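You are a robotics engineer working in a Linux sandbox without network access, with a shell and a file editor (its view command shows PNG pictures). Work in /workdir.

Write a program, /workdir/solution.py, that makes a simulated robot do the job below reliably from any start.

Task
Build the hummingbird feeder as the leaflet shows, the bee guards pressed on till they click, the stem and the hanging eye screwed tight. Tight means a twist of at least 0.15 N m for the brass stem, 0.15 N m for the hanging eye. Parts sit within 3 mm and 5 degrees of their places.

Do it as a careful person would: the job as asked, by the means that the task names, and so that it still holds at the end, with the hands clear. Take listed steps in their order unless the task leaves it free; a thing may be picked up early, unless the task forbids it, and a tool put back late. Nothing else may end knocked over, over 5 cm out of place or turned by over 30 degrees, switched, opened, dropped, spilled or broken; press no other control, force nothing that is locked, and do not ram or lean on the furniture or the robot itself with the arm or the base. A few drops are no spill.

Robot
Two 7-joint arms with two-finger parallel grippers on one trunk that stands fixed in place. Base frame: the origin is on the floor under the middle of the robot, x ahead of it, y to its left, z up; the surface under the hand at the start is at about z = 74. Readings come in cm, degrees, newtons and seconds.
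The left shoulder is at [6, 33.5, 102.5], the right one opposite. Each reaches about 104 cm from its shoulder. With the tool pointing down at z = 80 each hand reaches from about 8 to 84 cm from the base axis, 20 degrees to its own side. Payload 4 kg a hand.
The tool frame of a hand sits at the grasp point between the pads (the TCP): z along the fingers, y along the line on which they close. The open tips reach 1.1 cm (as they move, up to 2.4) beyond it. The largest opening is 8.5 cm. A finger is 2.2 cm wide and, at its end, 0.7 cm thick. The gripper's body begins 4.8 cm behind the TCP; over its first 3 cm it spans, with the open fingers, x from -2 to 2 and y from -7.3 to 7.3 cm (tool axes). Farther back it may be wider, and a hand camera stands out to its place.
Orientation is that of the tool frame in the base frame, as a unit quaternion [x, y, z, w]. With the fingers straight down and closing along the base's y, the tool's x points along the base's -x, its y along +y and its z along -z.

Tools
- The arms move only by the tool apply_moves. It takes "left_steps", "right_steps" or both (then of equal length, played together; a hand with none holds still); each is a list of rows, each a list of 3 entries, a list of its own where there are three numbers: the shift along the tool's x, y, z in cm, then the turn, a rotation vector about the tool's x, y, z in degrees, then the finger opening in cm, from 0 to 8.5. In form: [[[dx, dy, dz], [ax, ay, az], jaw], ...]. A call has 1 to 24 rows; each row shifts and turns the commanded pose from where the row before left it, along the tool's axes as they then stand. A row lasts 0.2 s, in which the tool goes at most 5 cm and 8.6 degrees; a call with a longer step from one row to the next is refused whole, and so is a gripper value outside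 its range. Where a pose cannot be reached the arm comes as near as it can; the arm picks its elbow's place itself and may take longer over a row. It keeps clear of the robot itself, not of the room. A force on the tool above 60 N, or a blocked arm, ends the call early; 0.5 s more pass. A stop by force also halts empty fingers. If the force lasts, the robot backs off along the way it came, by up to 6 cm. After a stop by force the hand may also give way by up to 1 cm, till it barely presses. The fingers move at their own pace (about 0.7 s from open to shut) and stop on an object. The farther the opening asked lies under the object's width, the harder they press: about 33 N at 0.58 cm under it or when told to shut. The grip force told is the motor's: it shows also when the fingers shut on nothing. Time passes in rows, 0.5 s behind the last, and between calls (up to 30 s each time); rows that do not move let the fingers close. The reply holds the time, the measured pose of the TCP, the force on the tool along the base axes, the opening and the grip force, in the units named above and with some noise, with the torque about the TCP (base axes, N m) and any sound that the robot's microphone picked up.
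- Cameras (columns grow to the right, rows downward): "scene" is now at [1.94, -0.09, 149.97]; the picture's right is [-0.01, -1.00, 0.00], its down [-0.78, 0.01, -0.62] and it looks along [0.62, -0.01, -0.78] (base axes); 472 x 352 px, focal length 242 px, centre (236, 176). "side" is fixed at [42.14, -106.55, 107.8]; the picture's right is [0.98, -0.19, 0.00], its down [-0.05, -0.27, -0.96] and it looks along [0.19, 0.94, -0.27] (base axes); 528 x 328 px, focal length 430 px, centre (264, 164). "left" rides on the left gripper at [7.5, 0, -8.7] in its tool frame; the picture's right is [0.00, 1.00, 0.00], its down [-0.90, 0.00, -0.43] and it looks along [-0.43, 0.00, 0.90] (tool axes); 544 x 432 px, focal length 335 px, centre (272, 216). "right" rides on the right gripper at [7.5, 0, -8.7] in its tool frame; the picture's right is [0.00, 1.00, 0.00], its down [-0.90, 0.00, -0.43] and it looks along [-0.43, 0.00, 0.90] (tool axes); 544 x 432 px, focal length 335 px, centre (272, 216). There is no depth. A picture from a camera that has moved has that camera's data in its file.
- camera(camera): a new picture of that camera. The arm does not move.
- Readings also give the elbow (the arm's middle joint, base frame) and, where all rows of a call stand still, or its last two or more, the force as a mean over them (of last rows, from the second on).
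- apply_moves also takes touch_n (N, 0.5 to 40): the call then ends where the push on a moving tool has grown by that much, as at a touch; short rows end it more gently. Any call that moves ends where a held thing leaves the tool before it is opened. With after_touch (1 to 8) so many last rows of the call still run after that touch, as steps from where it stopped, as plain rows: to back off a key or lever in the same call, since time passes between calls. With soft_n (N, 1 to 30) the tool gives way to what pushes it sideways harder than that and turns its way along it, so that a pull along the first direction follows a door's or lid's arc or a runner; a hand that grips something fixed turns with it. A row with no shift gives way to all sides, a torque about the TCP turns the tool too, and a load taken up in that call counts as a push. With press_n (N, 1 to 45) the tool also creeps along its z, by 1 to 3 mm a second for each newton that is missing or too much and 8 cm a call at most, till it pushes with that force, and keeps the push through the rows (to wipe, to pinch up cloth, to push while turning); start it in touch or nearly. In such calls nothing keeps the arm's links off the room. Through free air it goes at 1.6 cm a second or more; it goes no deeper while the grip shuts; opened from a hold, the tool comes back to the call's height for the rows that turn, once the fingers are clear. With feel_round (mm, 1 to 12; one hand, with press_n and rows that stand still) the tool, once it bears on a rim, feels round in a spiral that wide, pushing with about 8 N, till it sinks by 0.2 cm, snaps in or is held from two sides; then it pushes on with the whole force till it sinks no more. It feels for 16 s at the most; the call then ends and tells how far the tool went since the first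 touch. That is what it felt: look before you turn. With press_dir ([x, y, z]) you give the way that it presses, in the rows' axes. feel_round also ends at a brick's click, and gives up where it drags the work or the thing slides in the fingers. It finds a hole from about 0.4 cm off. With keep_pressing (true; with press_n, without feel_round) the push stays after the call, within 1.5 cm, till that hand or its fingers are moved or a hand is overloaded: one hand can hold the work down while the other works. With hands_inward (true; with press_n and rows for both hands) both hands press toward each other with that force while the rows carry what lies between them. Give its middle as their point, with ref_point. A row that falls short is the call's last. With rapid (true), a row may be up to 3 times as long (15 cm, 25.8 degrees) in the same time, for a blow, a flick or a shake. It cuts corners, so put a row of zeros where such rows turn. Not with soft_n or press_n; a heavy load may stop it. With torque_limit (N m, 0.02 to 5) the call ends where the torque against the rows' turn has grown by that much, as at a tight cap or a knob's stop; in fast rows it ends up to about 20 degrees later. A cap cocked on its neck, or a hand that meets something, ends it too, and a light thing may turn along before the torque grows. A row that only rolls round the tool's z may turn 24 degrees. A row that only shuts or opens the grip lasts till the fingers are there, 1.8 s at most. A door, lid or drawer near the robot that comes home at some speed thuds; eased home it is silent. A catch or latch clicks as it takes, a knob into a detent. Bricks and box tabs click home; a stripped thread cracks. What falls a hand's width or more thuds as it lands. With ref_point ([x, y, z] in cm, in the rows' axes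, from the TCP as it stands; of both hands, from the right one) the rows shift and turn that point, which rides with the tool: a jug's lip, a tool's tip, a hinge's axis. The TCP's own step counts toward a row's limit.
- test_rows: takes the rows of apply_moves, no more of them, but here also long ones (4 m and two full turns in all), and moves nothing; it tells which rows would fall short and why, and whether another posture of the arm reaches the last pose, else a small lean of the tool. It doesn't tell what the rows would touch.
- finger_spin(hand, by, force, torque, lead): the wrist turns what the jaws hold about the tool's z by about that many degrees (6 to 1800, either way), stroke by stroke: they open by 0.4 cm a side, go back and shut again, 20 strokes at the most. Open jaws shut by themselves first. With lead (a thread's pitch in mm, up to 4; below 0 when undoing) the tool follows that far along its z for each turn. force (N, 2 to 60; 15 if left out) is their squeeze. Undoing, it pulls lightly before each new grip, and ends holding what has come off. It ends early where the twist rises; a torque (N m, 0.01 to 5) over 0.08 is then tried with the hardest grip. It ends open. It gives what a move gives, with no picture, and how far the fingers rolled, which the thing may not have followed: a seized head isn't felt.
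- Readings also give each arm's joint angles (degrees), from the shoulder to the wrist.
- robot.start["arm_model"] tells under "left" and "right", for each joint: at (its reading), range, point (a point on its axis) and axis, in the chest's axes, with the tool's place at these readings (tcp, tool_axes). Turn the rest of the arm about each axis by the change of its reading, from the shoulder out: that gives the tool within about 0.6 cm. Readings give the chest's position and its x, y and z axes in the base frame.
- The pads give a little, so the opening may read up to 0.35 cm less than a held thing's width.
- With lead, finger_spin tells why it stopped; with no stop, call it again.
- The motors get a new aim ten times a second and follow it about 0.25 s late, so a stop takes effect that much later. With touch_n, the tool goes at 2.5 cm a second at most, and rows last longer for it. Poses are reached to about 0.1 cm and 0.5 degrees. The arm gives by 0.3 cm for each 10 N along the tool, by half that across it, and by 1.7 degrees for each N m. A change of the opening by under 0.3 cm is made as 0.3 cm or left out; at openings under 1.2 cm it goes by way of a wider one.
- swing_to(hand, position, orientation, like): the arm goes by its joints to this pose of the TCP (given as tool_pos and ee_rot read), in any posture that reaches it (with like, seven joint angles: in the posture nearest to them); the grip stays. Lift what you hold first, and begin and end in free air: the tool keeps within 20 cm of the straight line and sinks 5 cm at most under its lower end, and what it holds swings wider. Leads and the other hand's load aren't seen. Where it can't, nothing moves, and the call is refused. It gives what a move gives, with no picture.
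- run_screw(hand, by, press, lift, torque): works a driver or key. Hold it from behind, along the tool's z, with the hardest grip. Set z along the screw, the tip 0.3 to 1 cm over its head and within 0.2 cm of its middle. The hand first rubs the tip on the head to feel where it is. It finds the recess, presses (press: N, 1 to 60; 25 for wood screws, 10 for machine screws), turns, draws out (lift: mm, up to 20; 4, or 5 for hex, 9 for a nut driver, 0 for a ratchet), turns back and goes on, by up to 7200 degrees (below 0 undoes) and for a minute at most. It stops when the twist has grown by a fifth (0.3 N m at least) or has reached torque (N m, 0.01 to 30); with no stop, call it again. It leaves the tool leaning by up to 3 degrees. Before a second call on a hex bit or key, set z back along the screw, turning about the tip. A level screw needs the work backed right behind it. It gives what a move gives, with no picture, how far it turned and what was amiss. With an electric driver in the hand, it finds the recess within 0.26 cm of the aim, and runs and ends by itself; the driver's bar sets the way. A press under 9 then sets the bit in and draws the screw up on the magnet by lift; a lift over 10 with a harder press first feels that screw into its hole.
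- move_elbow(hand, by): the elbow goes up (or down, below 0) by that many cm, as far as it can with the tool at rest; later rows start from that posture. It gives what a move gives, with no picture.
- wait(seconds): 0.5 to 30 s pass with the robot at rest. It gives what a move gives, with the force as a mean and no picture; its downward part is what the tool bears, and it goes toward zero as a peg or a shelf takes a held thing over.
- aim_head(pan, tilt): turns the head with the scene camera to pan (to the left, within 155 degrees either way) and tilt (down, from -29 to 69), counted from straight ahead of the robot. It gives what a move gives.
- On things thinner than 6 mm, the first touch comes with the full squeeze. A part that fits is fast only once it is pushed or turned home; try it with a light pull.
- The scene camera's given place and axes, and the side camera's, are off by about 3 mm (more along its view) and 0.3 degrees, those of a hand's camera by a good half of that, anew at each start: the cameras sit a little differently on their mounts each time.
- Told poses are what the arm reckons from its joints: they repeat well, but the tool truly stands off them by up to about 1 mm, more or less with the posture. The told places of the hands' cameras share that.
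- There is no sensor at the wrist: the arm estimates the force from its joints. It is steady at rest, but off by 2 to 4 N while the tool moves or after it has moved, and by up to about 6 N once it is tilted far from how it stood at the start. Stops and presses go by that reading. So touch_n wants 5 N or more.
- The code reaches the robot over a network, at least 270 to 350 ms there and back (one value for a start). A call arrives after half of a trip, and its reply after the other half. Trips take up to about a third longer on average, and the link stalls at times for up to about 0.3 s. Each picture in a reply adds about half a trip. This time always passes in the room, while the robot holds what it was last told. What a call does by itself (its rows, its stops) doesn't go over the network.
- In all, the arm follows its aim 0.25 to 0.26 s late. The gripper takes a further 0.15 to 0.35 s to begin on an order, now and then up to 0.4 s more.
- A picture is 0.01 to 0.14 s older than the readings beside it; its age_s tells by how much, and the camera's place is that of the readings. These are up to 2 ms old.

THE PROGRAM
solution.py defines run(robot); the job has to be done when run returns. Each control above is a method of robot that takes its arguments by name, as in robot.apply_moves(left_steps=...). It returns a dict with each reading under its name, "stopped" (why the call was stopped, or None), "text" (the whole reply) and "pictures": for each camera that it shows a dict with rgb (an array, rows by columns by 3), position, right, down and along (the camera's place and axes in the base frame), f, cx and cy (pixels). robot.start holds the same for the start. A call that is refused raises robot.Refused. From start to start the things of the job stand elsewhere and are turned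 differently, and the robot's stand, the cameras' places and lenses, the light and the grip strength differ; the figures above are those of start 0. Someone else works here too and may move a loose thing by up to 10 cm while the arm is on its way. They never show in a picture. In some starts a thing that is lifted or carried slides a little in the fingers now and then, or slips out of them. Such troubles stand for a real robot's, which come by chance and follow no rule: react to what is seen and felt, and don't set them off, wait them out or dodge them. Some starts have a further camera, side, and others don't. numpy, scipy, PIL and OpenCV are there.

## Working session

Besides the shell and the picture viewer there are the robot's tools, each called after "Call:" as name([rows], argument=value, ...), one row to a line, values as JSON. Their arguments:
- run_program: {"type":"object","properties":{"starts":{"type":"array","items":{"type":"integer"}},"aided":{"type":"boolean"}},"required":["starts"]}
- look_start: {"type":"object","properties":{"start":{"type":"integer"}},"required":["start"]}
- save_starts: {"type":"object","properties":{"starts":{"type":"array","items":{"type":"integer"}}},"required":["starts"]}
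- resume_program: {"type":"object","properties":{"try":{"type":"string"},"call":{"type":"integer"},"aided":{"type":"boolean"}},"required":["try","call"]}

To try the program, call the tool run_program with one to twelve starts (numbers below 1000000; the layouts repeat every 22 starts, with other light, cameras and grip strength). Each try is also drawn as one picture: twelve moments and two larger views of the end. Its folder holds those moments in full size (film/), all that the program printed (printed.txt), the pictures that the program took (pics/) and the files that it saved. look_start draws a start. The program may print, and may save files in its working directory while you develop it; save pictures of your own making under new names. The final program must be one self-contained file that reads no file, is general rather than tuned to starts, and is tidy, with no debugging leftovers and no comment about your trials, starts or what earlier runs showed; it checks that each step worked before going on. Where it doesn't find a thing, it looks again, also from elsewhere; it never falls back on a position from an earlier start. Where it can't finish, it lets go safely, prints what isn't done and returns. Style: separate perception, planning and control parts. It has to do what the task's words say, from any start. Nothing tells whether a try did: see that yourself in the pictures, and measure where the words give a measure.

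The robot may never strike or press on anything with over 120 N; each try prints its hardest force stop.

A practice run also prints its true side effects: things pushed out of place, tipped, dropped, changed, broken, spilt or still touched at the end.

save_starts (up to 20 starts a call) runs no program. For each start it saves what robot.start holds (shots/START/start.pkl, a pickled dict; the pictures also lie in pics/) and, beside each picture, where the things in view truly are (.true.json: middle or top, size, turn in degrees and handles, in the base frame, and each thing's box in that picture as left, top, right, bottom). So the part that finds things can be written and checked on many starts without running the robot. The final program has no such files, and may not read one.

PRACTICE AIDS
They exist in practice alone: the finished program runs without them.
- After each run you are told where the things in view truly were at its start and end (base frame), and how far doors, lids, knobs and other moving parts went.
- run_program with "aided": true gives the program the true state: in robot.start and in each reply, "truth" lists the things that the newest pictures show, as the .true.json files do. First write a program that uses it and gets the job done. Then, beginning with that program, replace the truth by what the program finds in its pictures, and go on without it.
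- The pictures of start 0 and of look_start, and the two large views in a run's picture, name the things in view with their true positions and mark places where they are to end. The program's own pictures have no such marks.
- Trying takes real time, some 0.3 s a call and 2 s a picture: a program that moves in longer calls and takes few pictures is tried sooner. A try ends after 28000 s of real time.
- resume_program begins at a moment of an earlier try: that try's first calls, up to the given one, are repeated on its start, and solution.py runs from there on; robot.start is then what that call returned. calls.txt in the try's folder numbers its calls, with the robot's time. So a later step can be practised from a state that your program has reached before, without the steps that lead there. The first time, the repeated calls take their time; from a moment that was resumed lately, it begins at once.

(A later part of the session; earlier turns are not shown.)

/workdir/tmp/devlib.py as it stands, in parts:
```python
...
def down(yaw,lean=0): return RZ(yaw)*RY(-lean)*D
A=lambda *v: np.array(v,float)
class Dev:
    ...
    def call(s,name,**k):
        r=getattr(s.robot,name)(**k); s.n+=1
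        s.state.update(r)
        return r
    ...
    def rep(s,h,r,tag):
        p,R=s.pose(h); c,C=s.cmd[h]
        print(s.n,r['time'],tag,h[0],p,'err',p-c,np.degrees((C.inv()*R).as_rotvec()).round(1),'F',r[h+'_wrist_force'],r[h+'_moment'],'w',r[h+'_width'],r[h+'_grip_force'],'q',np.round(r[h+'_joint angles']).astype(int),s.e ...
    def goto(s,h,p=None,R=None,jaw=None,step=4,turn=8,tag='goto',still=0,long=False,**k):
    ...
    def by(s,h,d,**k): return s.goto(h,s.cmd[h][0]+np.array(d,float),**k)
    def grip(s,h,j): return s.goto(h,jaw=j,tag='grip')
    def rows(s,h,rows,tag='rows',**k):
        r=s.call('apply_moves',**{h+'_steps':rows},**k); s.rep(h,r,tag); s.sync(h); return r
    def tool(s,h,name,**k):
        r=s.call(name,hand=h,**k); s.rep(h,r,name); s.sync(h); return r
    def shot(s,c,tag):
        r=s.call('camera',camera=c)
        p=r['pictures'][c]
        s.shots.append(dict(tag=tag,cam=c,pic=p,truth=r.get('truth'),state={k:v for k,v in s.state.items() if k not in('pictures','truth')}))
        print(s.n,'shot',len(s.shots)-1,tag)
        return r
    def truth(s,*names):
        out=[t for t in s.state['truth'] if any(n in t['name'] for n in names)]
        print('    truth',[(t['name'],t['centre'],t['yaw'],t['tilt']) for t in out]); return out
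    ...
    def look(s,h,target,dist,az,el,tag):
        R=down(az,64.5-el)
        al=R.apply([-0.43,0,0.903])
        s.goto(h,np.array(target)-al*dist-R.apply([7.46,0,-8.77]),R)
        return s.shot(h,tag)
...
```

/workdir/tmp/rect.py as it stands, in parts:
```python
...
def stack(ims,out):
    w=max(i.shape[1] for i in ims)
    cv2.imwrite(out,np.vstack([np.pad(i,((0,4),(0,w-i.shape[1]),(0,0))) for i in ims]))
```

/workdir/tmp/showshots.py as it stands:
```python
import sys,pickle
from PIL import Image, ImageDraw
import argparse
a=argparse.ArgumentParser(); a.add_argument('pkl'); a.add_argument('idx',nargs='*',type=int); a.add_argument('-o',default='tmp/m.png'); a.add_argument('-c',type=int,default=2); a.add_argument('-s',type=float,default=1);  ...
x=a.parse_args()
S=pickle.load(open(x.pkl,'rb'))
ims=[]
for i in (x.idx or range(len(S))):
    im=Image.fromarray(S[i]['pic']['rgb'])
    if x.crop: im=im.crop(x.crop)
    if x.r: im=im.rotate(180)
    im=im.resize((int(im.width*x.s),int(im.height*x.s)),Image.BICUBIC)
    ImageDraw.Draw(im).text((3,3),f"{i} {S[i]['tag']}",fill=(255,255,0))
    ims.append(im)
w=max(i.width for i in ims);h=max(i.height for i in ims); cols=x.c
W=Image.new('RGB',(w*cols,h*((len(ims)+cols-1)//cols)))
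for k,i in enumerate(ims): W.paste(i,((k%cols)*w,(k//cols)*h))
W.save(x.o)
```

View /workdir/tmp/m.png

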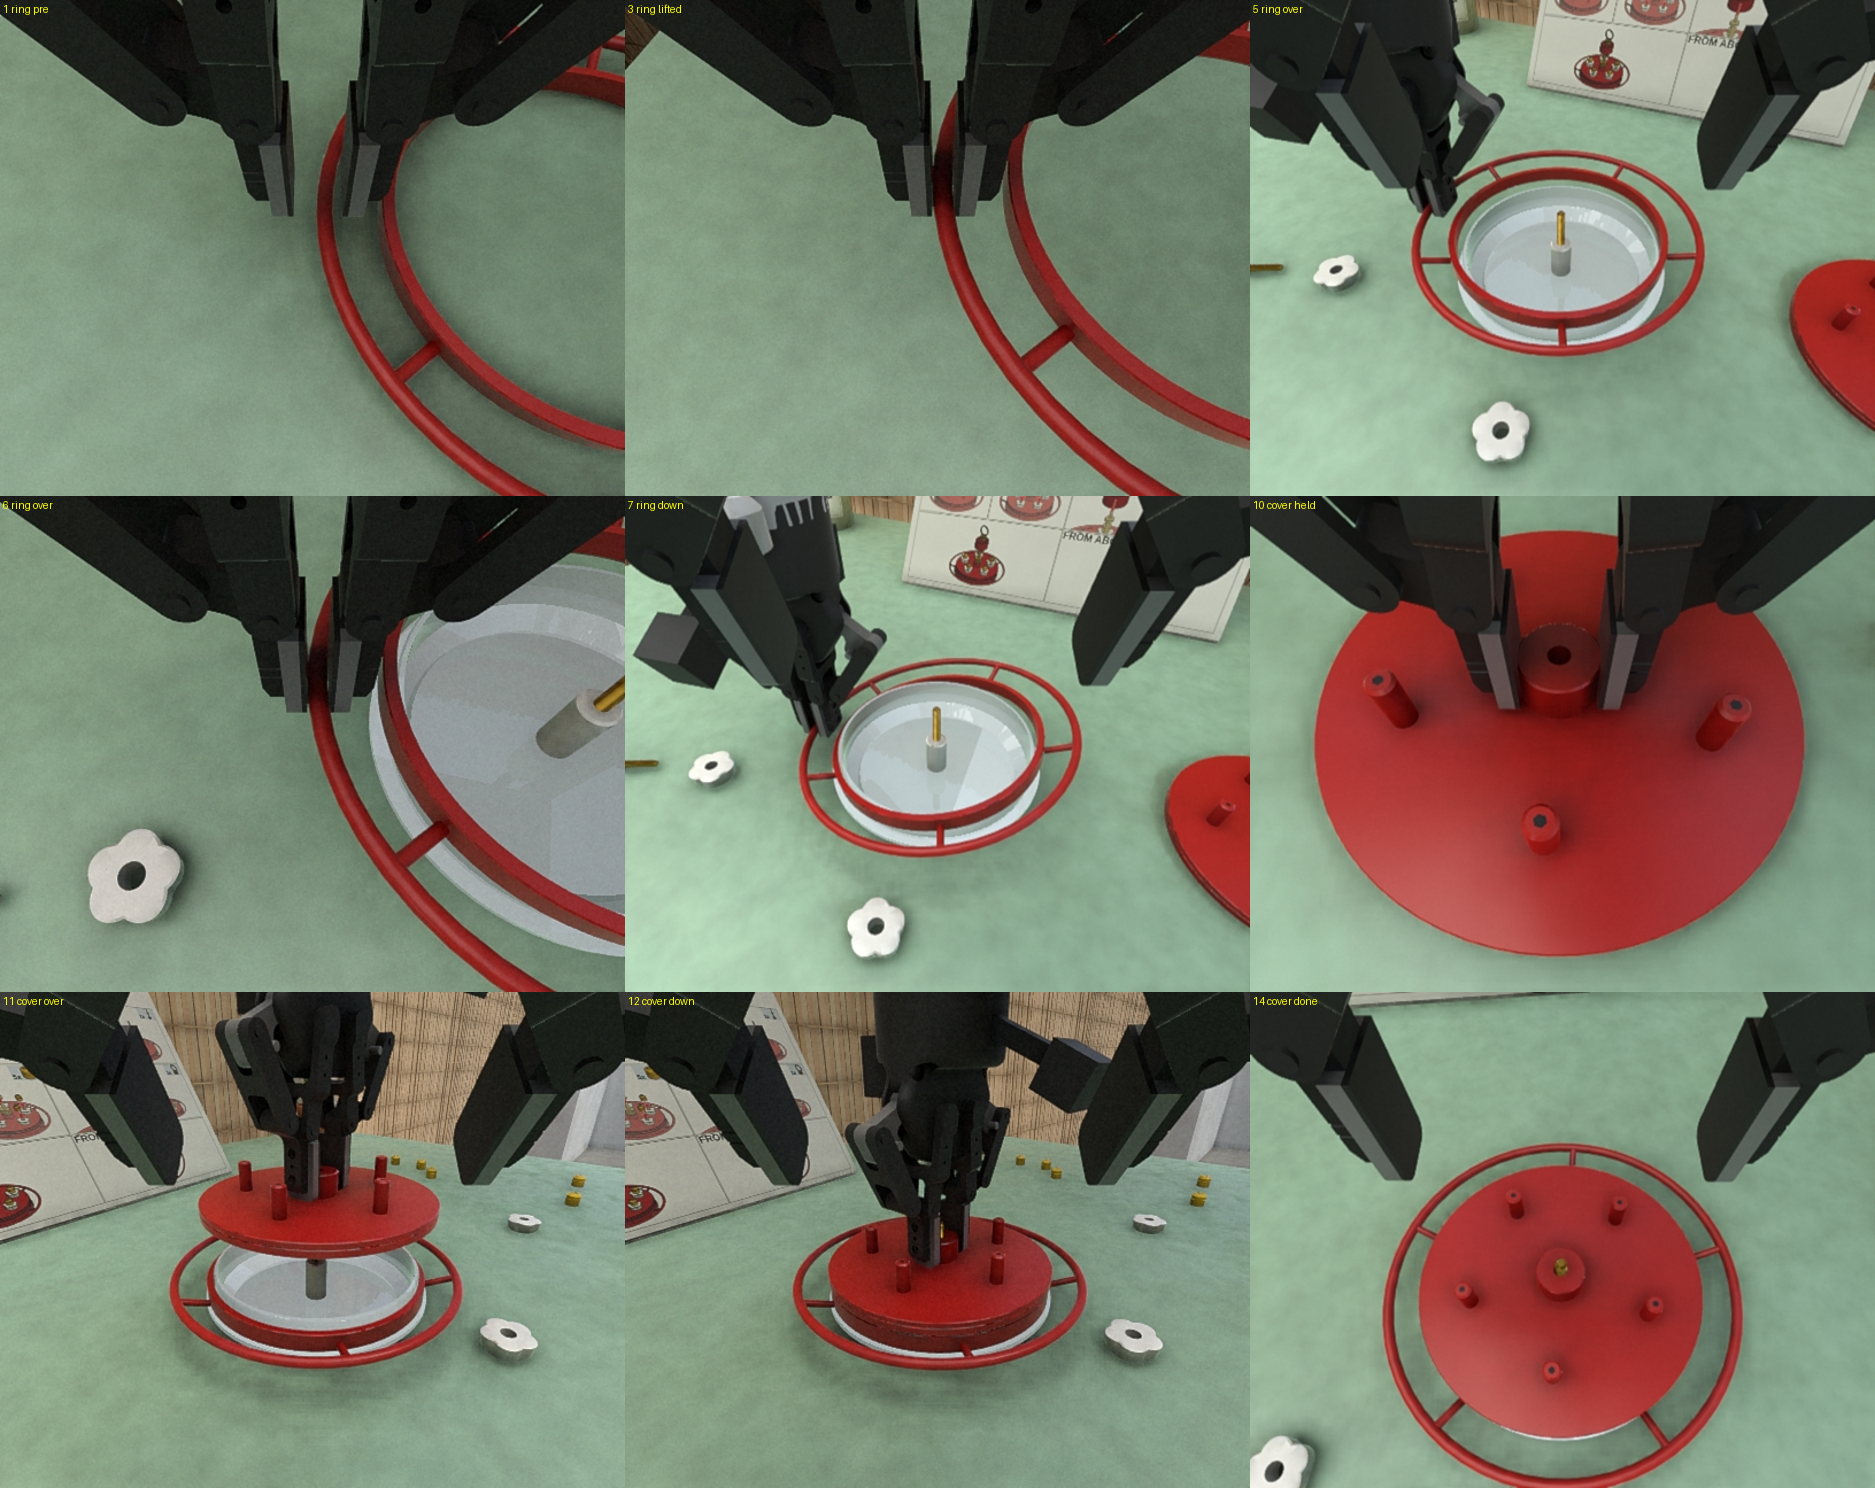

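```bash
cd /workdir; cat > tmp/k.py <<'E'
import numpy as np, pickle
from scipy.spatial.transform import Rotation as Rot
np.set_printoptions(suppress=True,precision=3,linewidth=200)
for s in (0,5):
  st=pickle.load(open(f'shots/{s}/start.pkl','rb'))
  for h in('left','right'):
    m=st['arm_model'][h]
    P=np.array(m['point']);Ax=np.array(m['axis']);t=np.array(m['tcp']);T=np.array(m['tool_axes'])
    for i in range(7):
        R=Rot.from_rotvec(-Ax[i]/np.linalg.norm(Ax[i])*np.radians(m['at'][i]))
        P[i+1:]=R.apply(P[i+1:]-P[i])+P[i] if i<6 else P[i+1:]
        if i<6: Ax[i+1:]=R.apply(Ax[i+1:])
        t=R.apply(t-P[i])+P[i]; T=R.apply(T)
    print(h);print(np.hstack([P,Ax]));print(t);print(T)
E
python3 tmp/k.py
```

```text
left
[[  6.     33.    -12.84    0.      0.     -1.   ]
 [  6.     33.541   0.     -0.      1.      0.   ]
 [  6.002  34.174  21.041  -0.      0.      1.   ]
 [  5.998  33.538  42.077   0.      1.      0.   ]
 [  6.003  32.897  62.923  -0.     -0.      1.   ]
 [  5.996  32.875  73.513   0.      1.      0.   ]
 [  5.991  32.863  90.263  -0.     -0.      1.   ]]
[  5.988  32.863 104.463]
[[-1.  0. -0.]
 [-0. -1. -0.]
 [-0. -0.  1.]]
right
[[  6.    -33.    -12.84    0.      0.      1.   ]
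 [  6.003 -33.534   0.      0.      1.      0.   ]
 [  6.001 -34.179  21.038   0.      0.     -1.   ]
 [  6.004 -33.538  42.075   0.      1.     -0.   ]
 [  6.008 -32.901  62.922  -0.     -0.     -1.   ]
 [  6.009 -32.879  73.507   0.      1.      0.   ]
 [  6.007 -32.862  90.248   0.      0.     -1.   ]]
[  6.012 -32.86  104.458]
[[-1.  0. -0.]
 [-0. -1. -0.]
 [-0. -0.  1.]]
left
[[  6.     33.    -12.84    0.      0.     -1.   ]
 [  5.995  33.538   0.      0.      1.      0.   ]
 [  6.001  34.17   21.042   0.      0.      1.   ]
 [  6.004  33.532  42.078   0.      1.      0.   ]
 [  6.004  32.891  62.918   0.     -0.      1.   ]
 [  6.006  32.878  73.513   0.      1.      0.   ]
 [  6.014  32.863  90.263   0.     -0.      1.   ]]
[  6.019  32.864 104.463]
[[-1.  0.  0.]
 [-0. -1. -0.]
 [ 0. -0.  1.]]
right
[[  6.    -33.    -12.84    0.      0.      1.   ]
 [  5.995 -33.535   0.     -0.      1.      0.   ]
 [  6.003 -34.174  21.039  -0.      0.     -1.   ]
 [  6.001 -33.533  42.078   0.      1.     -0.   ]
 [  6.006 -32.901  62.919  -0.      0.     -1.   ]
 [  6.    -32.884  73.518   0.      1.     -0.   ]
 [  6.005 -32.863  90.268   0.     -0.     -1.   ]]
[  6.01  -32.865 104.468]
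[[-1. -0. -0.]
 [ 0. -1.  0.]
 [-0.  0.  1.]]
```

```bash
cd /workdir; cat > tmp/kin.py <<'E'
LIM=np.array([[-175,175],[-126,126],[-175,175],[2,145],[-175,175],[-117,117],[-175,175]],float)
SGN={'left':np.array([-1,1,1,1,1,1,1.]),'right':np.array([1,1,-1,1,-1,1,-1.])}
SH={'left':A(6,33.3,102.48),'right':A(6,-33.3,102.48)}
def zyz(M):
    return np.degrees(np.stack([np.arctan2(M[...,1,2],M[...,0,2]),np.arccos(np.clip(M[...,2,2],-1,1)),np.arctan2(M[...,2,1],-M[...,2,0])],-1))
def postures(h,p,R,sw=np.arange(-90,91,5.),flip=False):
    M=R.as_matrix(); W=p-30.95*M[:,2]; v=W-SH[h]; L=np.linalg.norm(v); v/=L
    a,b=42.08,31.43
    if L>=a+b: return None
    al=(a*a-b*b+L*L)/(2*L); r=np.sqrt(a*a-al*al)
    up=A(0,0,1)-v*v[2]; up/=np.linalg.norm(up); out=np.cross(up,v)*(1 if h=='left' else -1)
    t=np.radians(sw)[:,None]
    u=(al*v+r*(np.cos(t)*up+np.sin(t)*out))/a; f=(L*v-a*u)/b
    y=np.cross(u,f); y/=np.linalg.norm(y,axis=1,keepdims=True)
    F3=np.stack([np.cross(y,u),y,u],-1); F4=np.stack([np.cross(y,f),y,f],-1)
    w=zyz(np.swapaxes(F4,1,2)@(M*[-1,-1,1]))
    if flip: w=w*[1,-1,1]+[180,0,180]
    q=np.hstack([zyz(F3),np.degrees(np.arccos((u*f).sum(1)))[:,None],w])*SGN[h]
    return (q+180)%360-180
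def best(h,poses,pref=30):
    sw=np.arange(-30,91,5.); out=[]
    for flip in(False,True):
        Q=[postures(h,p,R,sw,flip) for p,R in poses]
        if any(q is None for q in Q): return None
        Q=np.array(Q); m=np.minimum(Q-LIM[:,0],LIM[:,1]-Q).min(2); m=np.minimum(m,abs(Q[...,5])).min(0)
        sc=np.minimum(m,25)-0.15*abs(sw-pref)-(5 if flip else 0); i=sc.argmax(); out.append((sc[i],m[i],sw[i],Q[0,i]))
    return max(out,key=lambda o:o[0])
def swing(d,h,p,R,then=()):
    b=best(h,[(np.array(p,float),R)]+list(then)); print('   best',b)
    r=d.call('swing_to',hand=h,position=[float(x) for x in p],orientation=R.as_quat().tolist(),like=b[3].tolist())
    d.cmd[h]=(np.array(p,float),R); d.rep(h,r,'swing'); return r
E
cat tmp/devlib.py tmp/kin.py > solution.py; cat >> solution.py <<'E'
def main(d):
    h='left'; C=A(57.1,-4.9,0)
    d.truth('stem')
    a=np.radians(-52); u=A(np.cos(a),np.sin(a),0); t=np.radians(5); ax=u*np.cos(t)-A(0,0,np.sin(t))
    g=A(42.9,18.3,74.95)-1.7*ax
    R=down(128,38)
    d.up(h,96,jaw=2.5)
    swing(d,h,g+[0,0,20]-R.apply([0,0,8]),R,[(g-R.apply([0,0,1.8]),R)])
    d.goto(h,g-R.apply([0,0,8])); d.shot(h,'stem pre')
    d.goto(h,g-R.apply([0,0,1.85]),step=0.5,touch_n=6); d.grip(h,0); d.shot(h,'stem held'); d.truth('stem')
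    d.up(h,92,step=1.5); d.truth('stem')
    R2=down(90,38-95); Rr=R2*R.inv(); ax2=Rr.apply(ax); print(ax2)
    foot=Rr.apply(g-3.0*ax-(g-R.apply([0,0,1.85])))
    P=A(50,28,74)
    swing(d,h,P-foot+[0,0,14],R2,[(P-foot,R2)]); d.shot(h,'stem up'); d.shot('scene','stem up'); d.truth('stem')
    d.goto(h,P-foot+[0,0,1]); d.truth('stem'); d.by(h,[0,0,-1.5],step=0.15,touch_n=5); d.truth('stem'); d.grip(h,3.5); d.truth('stem')
    d.by(h,R2.apply([0,0,-6])); d.up(h,95); t=d.truth('stem')[0]; S=np.array(t['centre']); S[2]=0
    swing(d,h,S+[0,0,96],down(-60),[(S+[0,0,82],down(-60))]); d.goto(h,S+[0,0,88],jaw=2.5); d.shot(h,'stem standing')
    d.up(h,82.6,step=1); d.grip(h,0); d.shot(h,'stem top held'); d.truth('stem'); d.up(h,92,step=1.5); d.truth('stem')
    d.goto(h,C+[0,0,92]); d.shot(h,'stem over')
    d.look('right',C+[0,0,81],22,40,15,'stem over'); t=d.truth('stem','dish')
    d.up(h,89.6,step=0.5); t=d.truth('stem','dish')
    e=np.array(t[0]['centre'])-t[1]['centre']; e[2]=0
    d.by(h,e); d.truth('stem','dish'); d.shot('right','stem over')
    d.by(h,[0,0,-1.8],step=0.08,touch_n=5); d.truth('stem','dish'); d.shot('right','stem on')
    for k in range(3):
        d.rows(h,[[[0,0,0],[0,0,10],0]]*6,press_n=5); d.truth('stem','dish')
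    d.shot('right','stem turned')
    for k in range(3):
        d.tool(h,'finger_spin',by=720,force=15,lead=0.8); d.truth('stem','dish'); d.shot('right','spun')
E
```

```text
(no output)
```

Call:
resume_program(try="006_start0", call=59, aided=true)

```text
start 0: the program ran to its end; ended at 354 s after 42 calls; force stops 0; side effects: none; picture: runs/007_start0/film.png
truly, at the start (base frame, cm): nectar dish middle [68.1, -3.5, 77.2], turned 57.0 degrees; perch ring middle [65.4, 23.5, 74.8], turned -76.0 degrees; feeder cover middle [63.2, -29.7, 75.4], turned -166.0 degrees; flower middle [47.5, 9.9, 74.6], turned 104.0 degrees; flower middle [86.9, -34.9, 74.6], turned 130.0 degrees; flower middle [63.2, -57.0, 74.6], turned 154.0 degrees; flower middle [44.2, -8.5, 74.6], turned 125.0 degrees; flower middle [48.7, -30.1, 74.6], turned -152.0 degrees; ant moat middle [34.6, 16.3, 75.4], turned 140.0 degrees; bee guard middle [73.7, -46.7, 74.8], turned 88.0 degrees; bee guard middle [46.8, -52.6, 74.8], turned 72.0 degrees; bee guard middle [68.8, -46.7, 74.8], turned 77.0 degrees; bee guard middle [65.1, -42.8, 74.8], turned -21.0 degrees; bee guard middle [46.0, -42.7, 74.8], turned 141.0 degrees; brass stem middle [42.9, 18.3, 75.0], turned -52.0 degrees; hanging eye middle [43.8, 37.4, 74.8], turned -132.0 degrees
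truly, at the end (base frame, cm): nectar dish middle [57.3, -5.1, 77.2], turned 38.0 degrees; perch ring middle [57.4, -5.2, 76.3], turned -93.0 degrees; feeder cover middle [57.3, -5.0, 78.3], turned 176.0 degrees; flower middle [47.5, 9.9, 74.6], turned 104.0 degrees; flower middle [86.9, -34.9, 74.6], turned 130.0 degrees; flower middle [63.2, -57.0, 74.6], turned 154.0 degrees; flower middle [44.2, -8.5, 74.6], turned 125.0 degrees; flower middle [48.7, -30.1, 74.6], turned -152.0 degrees; ant moat middle [34.6, 16.3, 75.4], turned 140.0 degrees; bee guard middle [73.7, -46.7, 74.8], turned 88.0 degrees; bee guard middle [46.8, -52.6, 74.8], turned 72.0 degrees; bee guard middle [68.8, -46.7, 74.8], turned 77.0 degrees; bee guard middle [65.1, -42.8, 74.8], turned -21.0 degrees; bee guard middle [46.0, -42.7, 74.8], turned 141.0 degrees; brass stem middle [57.3, -5.1, 84.1], turned 75.0 degrees; hanging eye middle [43.8, 37.4, 74.8], turned -132.0 degrees
 -4.89 89.52] err [ 0.03  0.01 -0.08] [ 0.2 -0.1 -0.2] F [-1.0, -0.5, -0.7] [-0.06, -0.24, 0.03] w 0.56 31.0 q [  28   54  -23   52   18   77 -166] 
    truth [('nectar dish', [57.1, -4.9, 77.2], 57.0, 0), ('brass stem', [57.1, -4.9, 85.7], 90.0, 0)]
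30 shot 8 stem over
31 169.6 goto l [57.12 -4.92 88.31] err [ 0.02 -0.02  0.51] [ 0.1 -0.2 -0.2] F [-0.1, 0.3, 1.2] [-0.14, -0.07, 0.1] w 0.56 30.8 q [  28   55  -22   53   18   75 -166] stopped in row 20 (left hand): the force on the tool changed by as much as was asked; the commanded pose now lies on the row's line, as far along as the tool got
    truth [('nectar dish', [57.1, -4.9, 77.2], 57.0, 0), ('brass stem', [57.1, -4.9, 84.5], 90.0, 0)]
32 shot 9 stem on
33 172.4 rows l [57.13 -4.93 88.3 ] err [ 0.03 -0.03 -0.01] [ 0.1 -0.2 60.2] F [-0.5, 1.2, 5.7] [-0.13, 0.13, 0.05] w 0.56 30.2 q [  24   56  -32   52   27   77 -110] 
    truth [('nectar dish', [57.1, -4.9, 77.2], 57.0, 0), ('brass stem', [57.1, -4.9, 84.5], 30.0, 0)]
34 174.9 rows l [57.14 -4.94 88.28] err [ 0.01 -0.01 -0.02] [ 0.2  0.  60.1] F [-0.1, 1.9, 3.1] [-0.37, 0.11, 0.21] w 0.56 30.5 q [ 22  59 -41  52  35  79 -54] 
    truth [('nectar dish', [57.1, -4.9, 77.2], 57.0, 0), ('brass stem', [57.1, -4.9, 84.5], -30.0, 0)]
35 177.2 rows l [57.13 -4.94 88.26] err [-0.01  0.   -0.02] [ 0.2  0.2 59.9] F [-0.4, 0.7, 4.6] [-0.21, 0.14, 0.11] w 0.56 31.4 q [ 20  61 -50  52  42  82   3] 
    truth [('nectar dish', [57.1, -4.9, 77.2], 56.0, 0), ('brass stem', [57.1, -4.9, 84.4], -90.0, 0)]
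36 shot 10 stem turned
37 235.6 finger_spin l [57.17 -4.92 88.12] err [ 0.04  0.02 -0.14] [-0.1 -0.4  0.9] F [0.3, -1.0, -0.1] [0.08, 0.1, -0.08] w 1.29 0.1 q [ 30  54 -17  52  15  75  17] fingers rolled: 720.0 | strokes: 6
    truth [('nectar dish', [57.2, -4.9, 77.2], -5.0, 0), ('brass stem', [57.2, -4.9, 84.3], -87.0, 0)]
38 shot 11 spun
39 294.3 finger_spin l [57.15 -4.95 88.05] err [-0.02 -0.03 -0.07] [ 0.1 -0.3  0.3] F [-0.5, 0.8, -0.4] [-0.07, -0.08, 0.04] w 1.29 0.0 q [ 33  54 -10  52   9  75  20] fingers rolled: 720.0 | strokes: 6
    truth [('nectar dish', [57.2, -5.0, 77.2], -108.0, 0), ('brass stem', [57.2, -5.0, 84.1], -71.0, 0)]
40 shot 12 spun
41 353.2 finger_spin l [57.29 -5.07 88.11] err [ 0.14 -0.12  0.06] [ 0.1 -0.5 -0.3] F [-0.4, -0.4, -0.4] [-0.06, -0.04, 0.04] w 1.29 0.1 q [34 54 -8 51  7 76 21] fingers rolled: 720.0 | strokes: 6
    truth [('nectar dish', [57.3, -5.1, 77.2], 38.0, 0), ('brass stem', [57.3, -5.1, 84.1], 75.0, 0)]
42 shot 13 spun
```

```bash
cd /workdir; head -52 runs/007_start0/printed.txt | cut -c1-230; python3 tmp/showshots.py runs/007_start0/shots.pkl 0 1 2 4 5 6 8 9 13 -r -s 1.15 -c 3
```

```text
    truth [('brass stem', [42.9, 18.3, 75.0], -52.0, 95)]
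1 95.7 goto l [48.06  5.65 96.02] err [-0.01 -0.06  0.02] [-0.4  0.2 -0.1] F [0.3, -0.6, -2.4] [-0.13, -0.52, -0.26] w 2.48 0.0 q [-25  29 -64 121  63  14 144] 
   best (np.float64(-0.9810646364808804), np.float64(2.7689353635191196), np.float64(5.0), array([ 29.82,  44.6 ,  -6.65,  57.85,  15.78, 114.23,  17.64]))
2 103.0 swing l [ 44.91  15.74 101.34] err [ 0.02 -0.01 -0.06] [-0.2  0.1  0.2] F [-0.5, 0.9, -0.8] [-0.32, 0.35, -0.14] w 2.48 0.0 q [ 29  45  -7  58  16 114  18] 
3 104.8 goto l [44.88 15.7  81.41] err [-0.01 -0.05  0.01] [-0.  -0.2  0. ] F [-0.9, -0.4, 0.6] [-0.26, 0.2, 0.06] w 2.48 0.0 q [29 58 -6 71 16 89 12] 
4 shot 0 stem pre
5 108.8 goto l [42.58 18.77 76.61] err [0.02 0.03 0.05] [-0.  -0.1 -0.1] F [0.0, -0.1, 1.3] [-0.32, 0.15, 0.05] w 2.48 0.1 q [28 59 -6 80 17 79 10] 
6 110.2 grip l [42.53 18.72 76.57] err [-0.03 -0.02  0.01] [-0.  -0.1 -0.1] F [0.1, 0.6, 1.5] [-0.41, 0.15, 0.14] w 0.79 32.8 q [28 59 -6 80 17 79 10] 
7 shot 1 stem held
    truth [('brass stem', [42.9, 18.3, 75.0], -57.0, 95)]
8 113.7 goto l [42.6  18.69 92.03] err [ 0.04 -0.05  0.03] [-0.  -0.1 -0.1] F [0.2, -0.2, -0.8] [-0.28, 0.31, -0.22] w 0.79 32.8 q [27 45 -7 76 16 96 14] 
    truth [('brass stem', [42.9, 18.3, 90.4], -57.0, 95)]
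[-0.  0.  1.]
   best (np.float64(25.0), np.float64(39.84953202367467), np.float64(30.0), array([-50.92,  50.22, -40.18,  96.26, -26.53,  64.33, 123.53]))
9 121.8 swing l [50.01 29.5  92.  ] err [ 0.01 -0.05 -0.01] [-0.  -0.2  0.2] F [-0.4, -0.7, -2.6] [0.02, -0.43, -0.32] w 0.79 32.9 q [-51  52 -41  95 -25  64 123] 
10 shot 2 stem up
11 shot 3 stem up
    truth [('brass stem', [50.0, 27.9, 92.6], 90.0, 1)]
12 124.5 goto l [49.98 29.52 78.93] err [-0.02 -0.03 -0.08] [ 0.  -0.1  0.1] F [0.2, 0.1, -0.7] [0.1, -0.26, -0.29] w 0.79 33.0 q [-49  66 -36  95 -22  54 132] 
    truth [('brass stem', [50.0, 28.0, 79.5], 90.0, 1)]
13 127.2 goto l [49.99 29.63 78.09] err [-0.01  0.08  0.58] [0.  0.  0.1] F [0.2, -0.8, -0.2] [0.1, -0.21, -0.21] w 0.79 32.6 q [-49  67 -36  95 -21  53 132] stopped in row 9 (left hand): the force on the tool changed by as much a
    truth [('brass stem', [50.0, 28.1, 78.7], 90.0, 1)]
14 128.8 grip l [49.99 29.63 78.09] err [-0.01  0.08  0.  ] [0.  0.  0.1] F [0.3, -0.7, -0.4] [0.12, -0.2, -0.22] w 3.46 0.1 q [-49  67 -36  95 -21  53 132] 
    truth [('brass stem', [50.0, 28.1, 78.7], 90.0, 0)]
15 130.1 goto l [50.01 34.7  81.4 ] err [0.01 0.12 0.04] [ 0.1 -0.1  0.1] F [0.2, 0.0, -1.4] [-0.09, -0.28, -0.42] w 3.46 0.1 q [-53  64 -36  90 -20  62 131] 
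16 131.9 goto l [50.   34.68 95.05] err [-0.    0.1   0.05] [ 0.2 -0.2  0.1] F [1.2, -0.2, -2.3] [-0.15, -0.24, -0.42] w 3.46 0.0 q [-55  50 -40  88 -23  74 122] 
    truth [('brass stem', [50.0, 28.1, 78.7], 90.0, 0)]
   best (np.float64(22.75), np.float64(28.321371189541026), np.float64(15.0), array([ -15.19,   25.42,  -31.86,   94.27,   14.54,   64.49, -140.49]))
17 145.9 swing l [49.98 28.12 95.97] err [-0.02  0.02 -0.03] [ 0.1 -0.2 -0.2] F [-0.1, -0.3, -1.1] [-0.04, -0.11, -0.02] w 3.46 0.0 q [ -13   26  -27   94   12   64 -138] 
18 147.2 goto l [49.98 28.12 87.95] err [-0.02  0.02 -0.05] [ 0.4 -0.1 -0.1] F [-0.8, 0.0, 0.0] [-0.14, -0.16, 0.15] w 2.48 0.1 q [ -11   32  -26  101   16   51 -141] 
19 shot 4 stem standing
20 149.7 goto l [50.   28.13 82.54] err [ 0.    0.03 -0.06] [ 0.1 -0.2 -0.1] F [-0.5, 0.1, 0.3] [-0.16, -0.15, 0.0] w 2.48 0.0 q [  -9   37  -22  104   19   43 -143] 
21 151.1 grip l [49.99 28.13 82.53] err [-0.01  0.03 -0.07] [ 0.1 -0.2 -0.1] F [-0.6, 0.1, 0.3] [-0.16, -0.18, 0.0] w 0.56 31.1 q [  -9   37  -22  104   19   43 -143] 
22 shot 5 stem top held
    truth [('brass stem', [50.0, 28.1, 78.7], 90.0, 0)]
23 153.8 goto l [50.   28.11 91.96] err [ 0.    0.01 -0.04] [ 0.1 -0.2 -0.1] F [0.2, 0.0, -1.5] [-0.15, -0.04, -0.15] w 0.56 30.7 q [ -12   28  -27   98   14   58 -140] 
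    truth [('brass stem', [50.0, 28.1, 88.1], 90.0, 0)]
24 156.4 goto l [57.12 -4.87 91.95] err [ 0.02  0.03 -0.05] [ 0.1 -0.1 -0.3] F [-0.8, 0.2, -1.4] [-0.3, -0.21, -0.13] w 0.56 30.2 q [  28   53  -23   49   19   80 -166] 
25 shot 6 stem over
26 160.8 goto r [ 49.67 -11.17  86.67] err [ 0.03 -0.01 -0.02] [0.2 0.4 0.1] F [-3.2, 0.5, 1.6] [0.04, -0.14, -0.4] w 8.51 0.1 q [-30  58 -69 139 147  46  74] 
27 shot 7 stem over
    truth [('nectar dish', [57.1, -4.9, 77.2], 57.0, 0), ('brass stem', [57.1, -4.9, 88.1], 90.0, 0)]
28 163.2 goto l [57.14 -4.89 89.62] err [0.04 0.01 0.02] [ 0.2 -0.3 -0.3] F [-0.9, -0.8, -0.7] [-0.03, -0.21, 0.02] w 0.56 30.5 q [  28   54  -23   52   18   77 -166] 
    truth [('nectar dish', [57.1, -4.9, 77.2], 57.0, 0), ('brass stem', [57.1, -4.9, 85.8], 90.0, 0)]
29 164.2 goto l [57.13 -4.89 89.52] err [ 0.03  0.01 -0.08] [ 0.2 -0.1 -0.2] F [-1.0, -0.5, -0.7] [-0.06, -0.24, 0.03] w 0.56 31.0 q [  28   54  -23   52   18   77 -166] 
    truth [('nectar dish', [57.1, -4.9, 77.2], 57.0, 0), ('brass stem', [57.1, -4.9, 85.7], 90.0, 0)]
30 shot 8 stem over
31 169.6 goto l [57.12 -4.92 88.31] err [ 0.02 -0.02  0.51] [ 0.1 -0.2 -0.2] F [-0.1, 0.3, 1.2] [-0.14, -0.07, 0.1] w 0.56 30.8 q [  28   55  -22   53   18   75 -166] stopped in row 20 (left hand): the force on the tool changed by
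    truth [('nectar dish', [57.1, -4.9, 77.2], 57.0, 0), ('brass stem', [57.1, -4.9, 84.5], 90.0, 0)]
32 shot 9 stem on
33 172.4 rows l [57.13 -4.93 88.3 ] err [ 0.03 -0.03 -0.01] [ 0.1 -0.2 60.2] F [-0.5, 1.2, 5.7] [-0.13, 0.13, 0.05] w 0.56 30.2 q [  24   56  -32   52   27   77 -110] 
    truth [('nectar dish', [57.1, -4.9, 77.2], 57.0, 0), ('brass stem', [57.1, -4.9, 84.5], 30.0, 0)]
```

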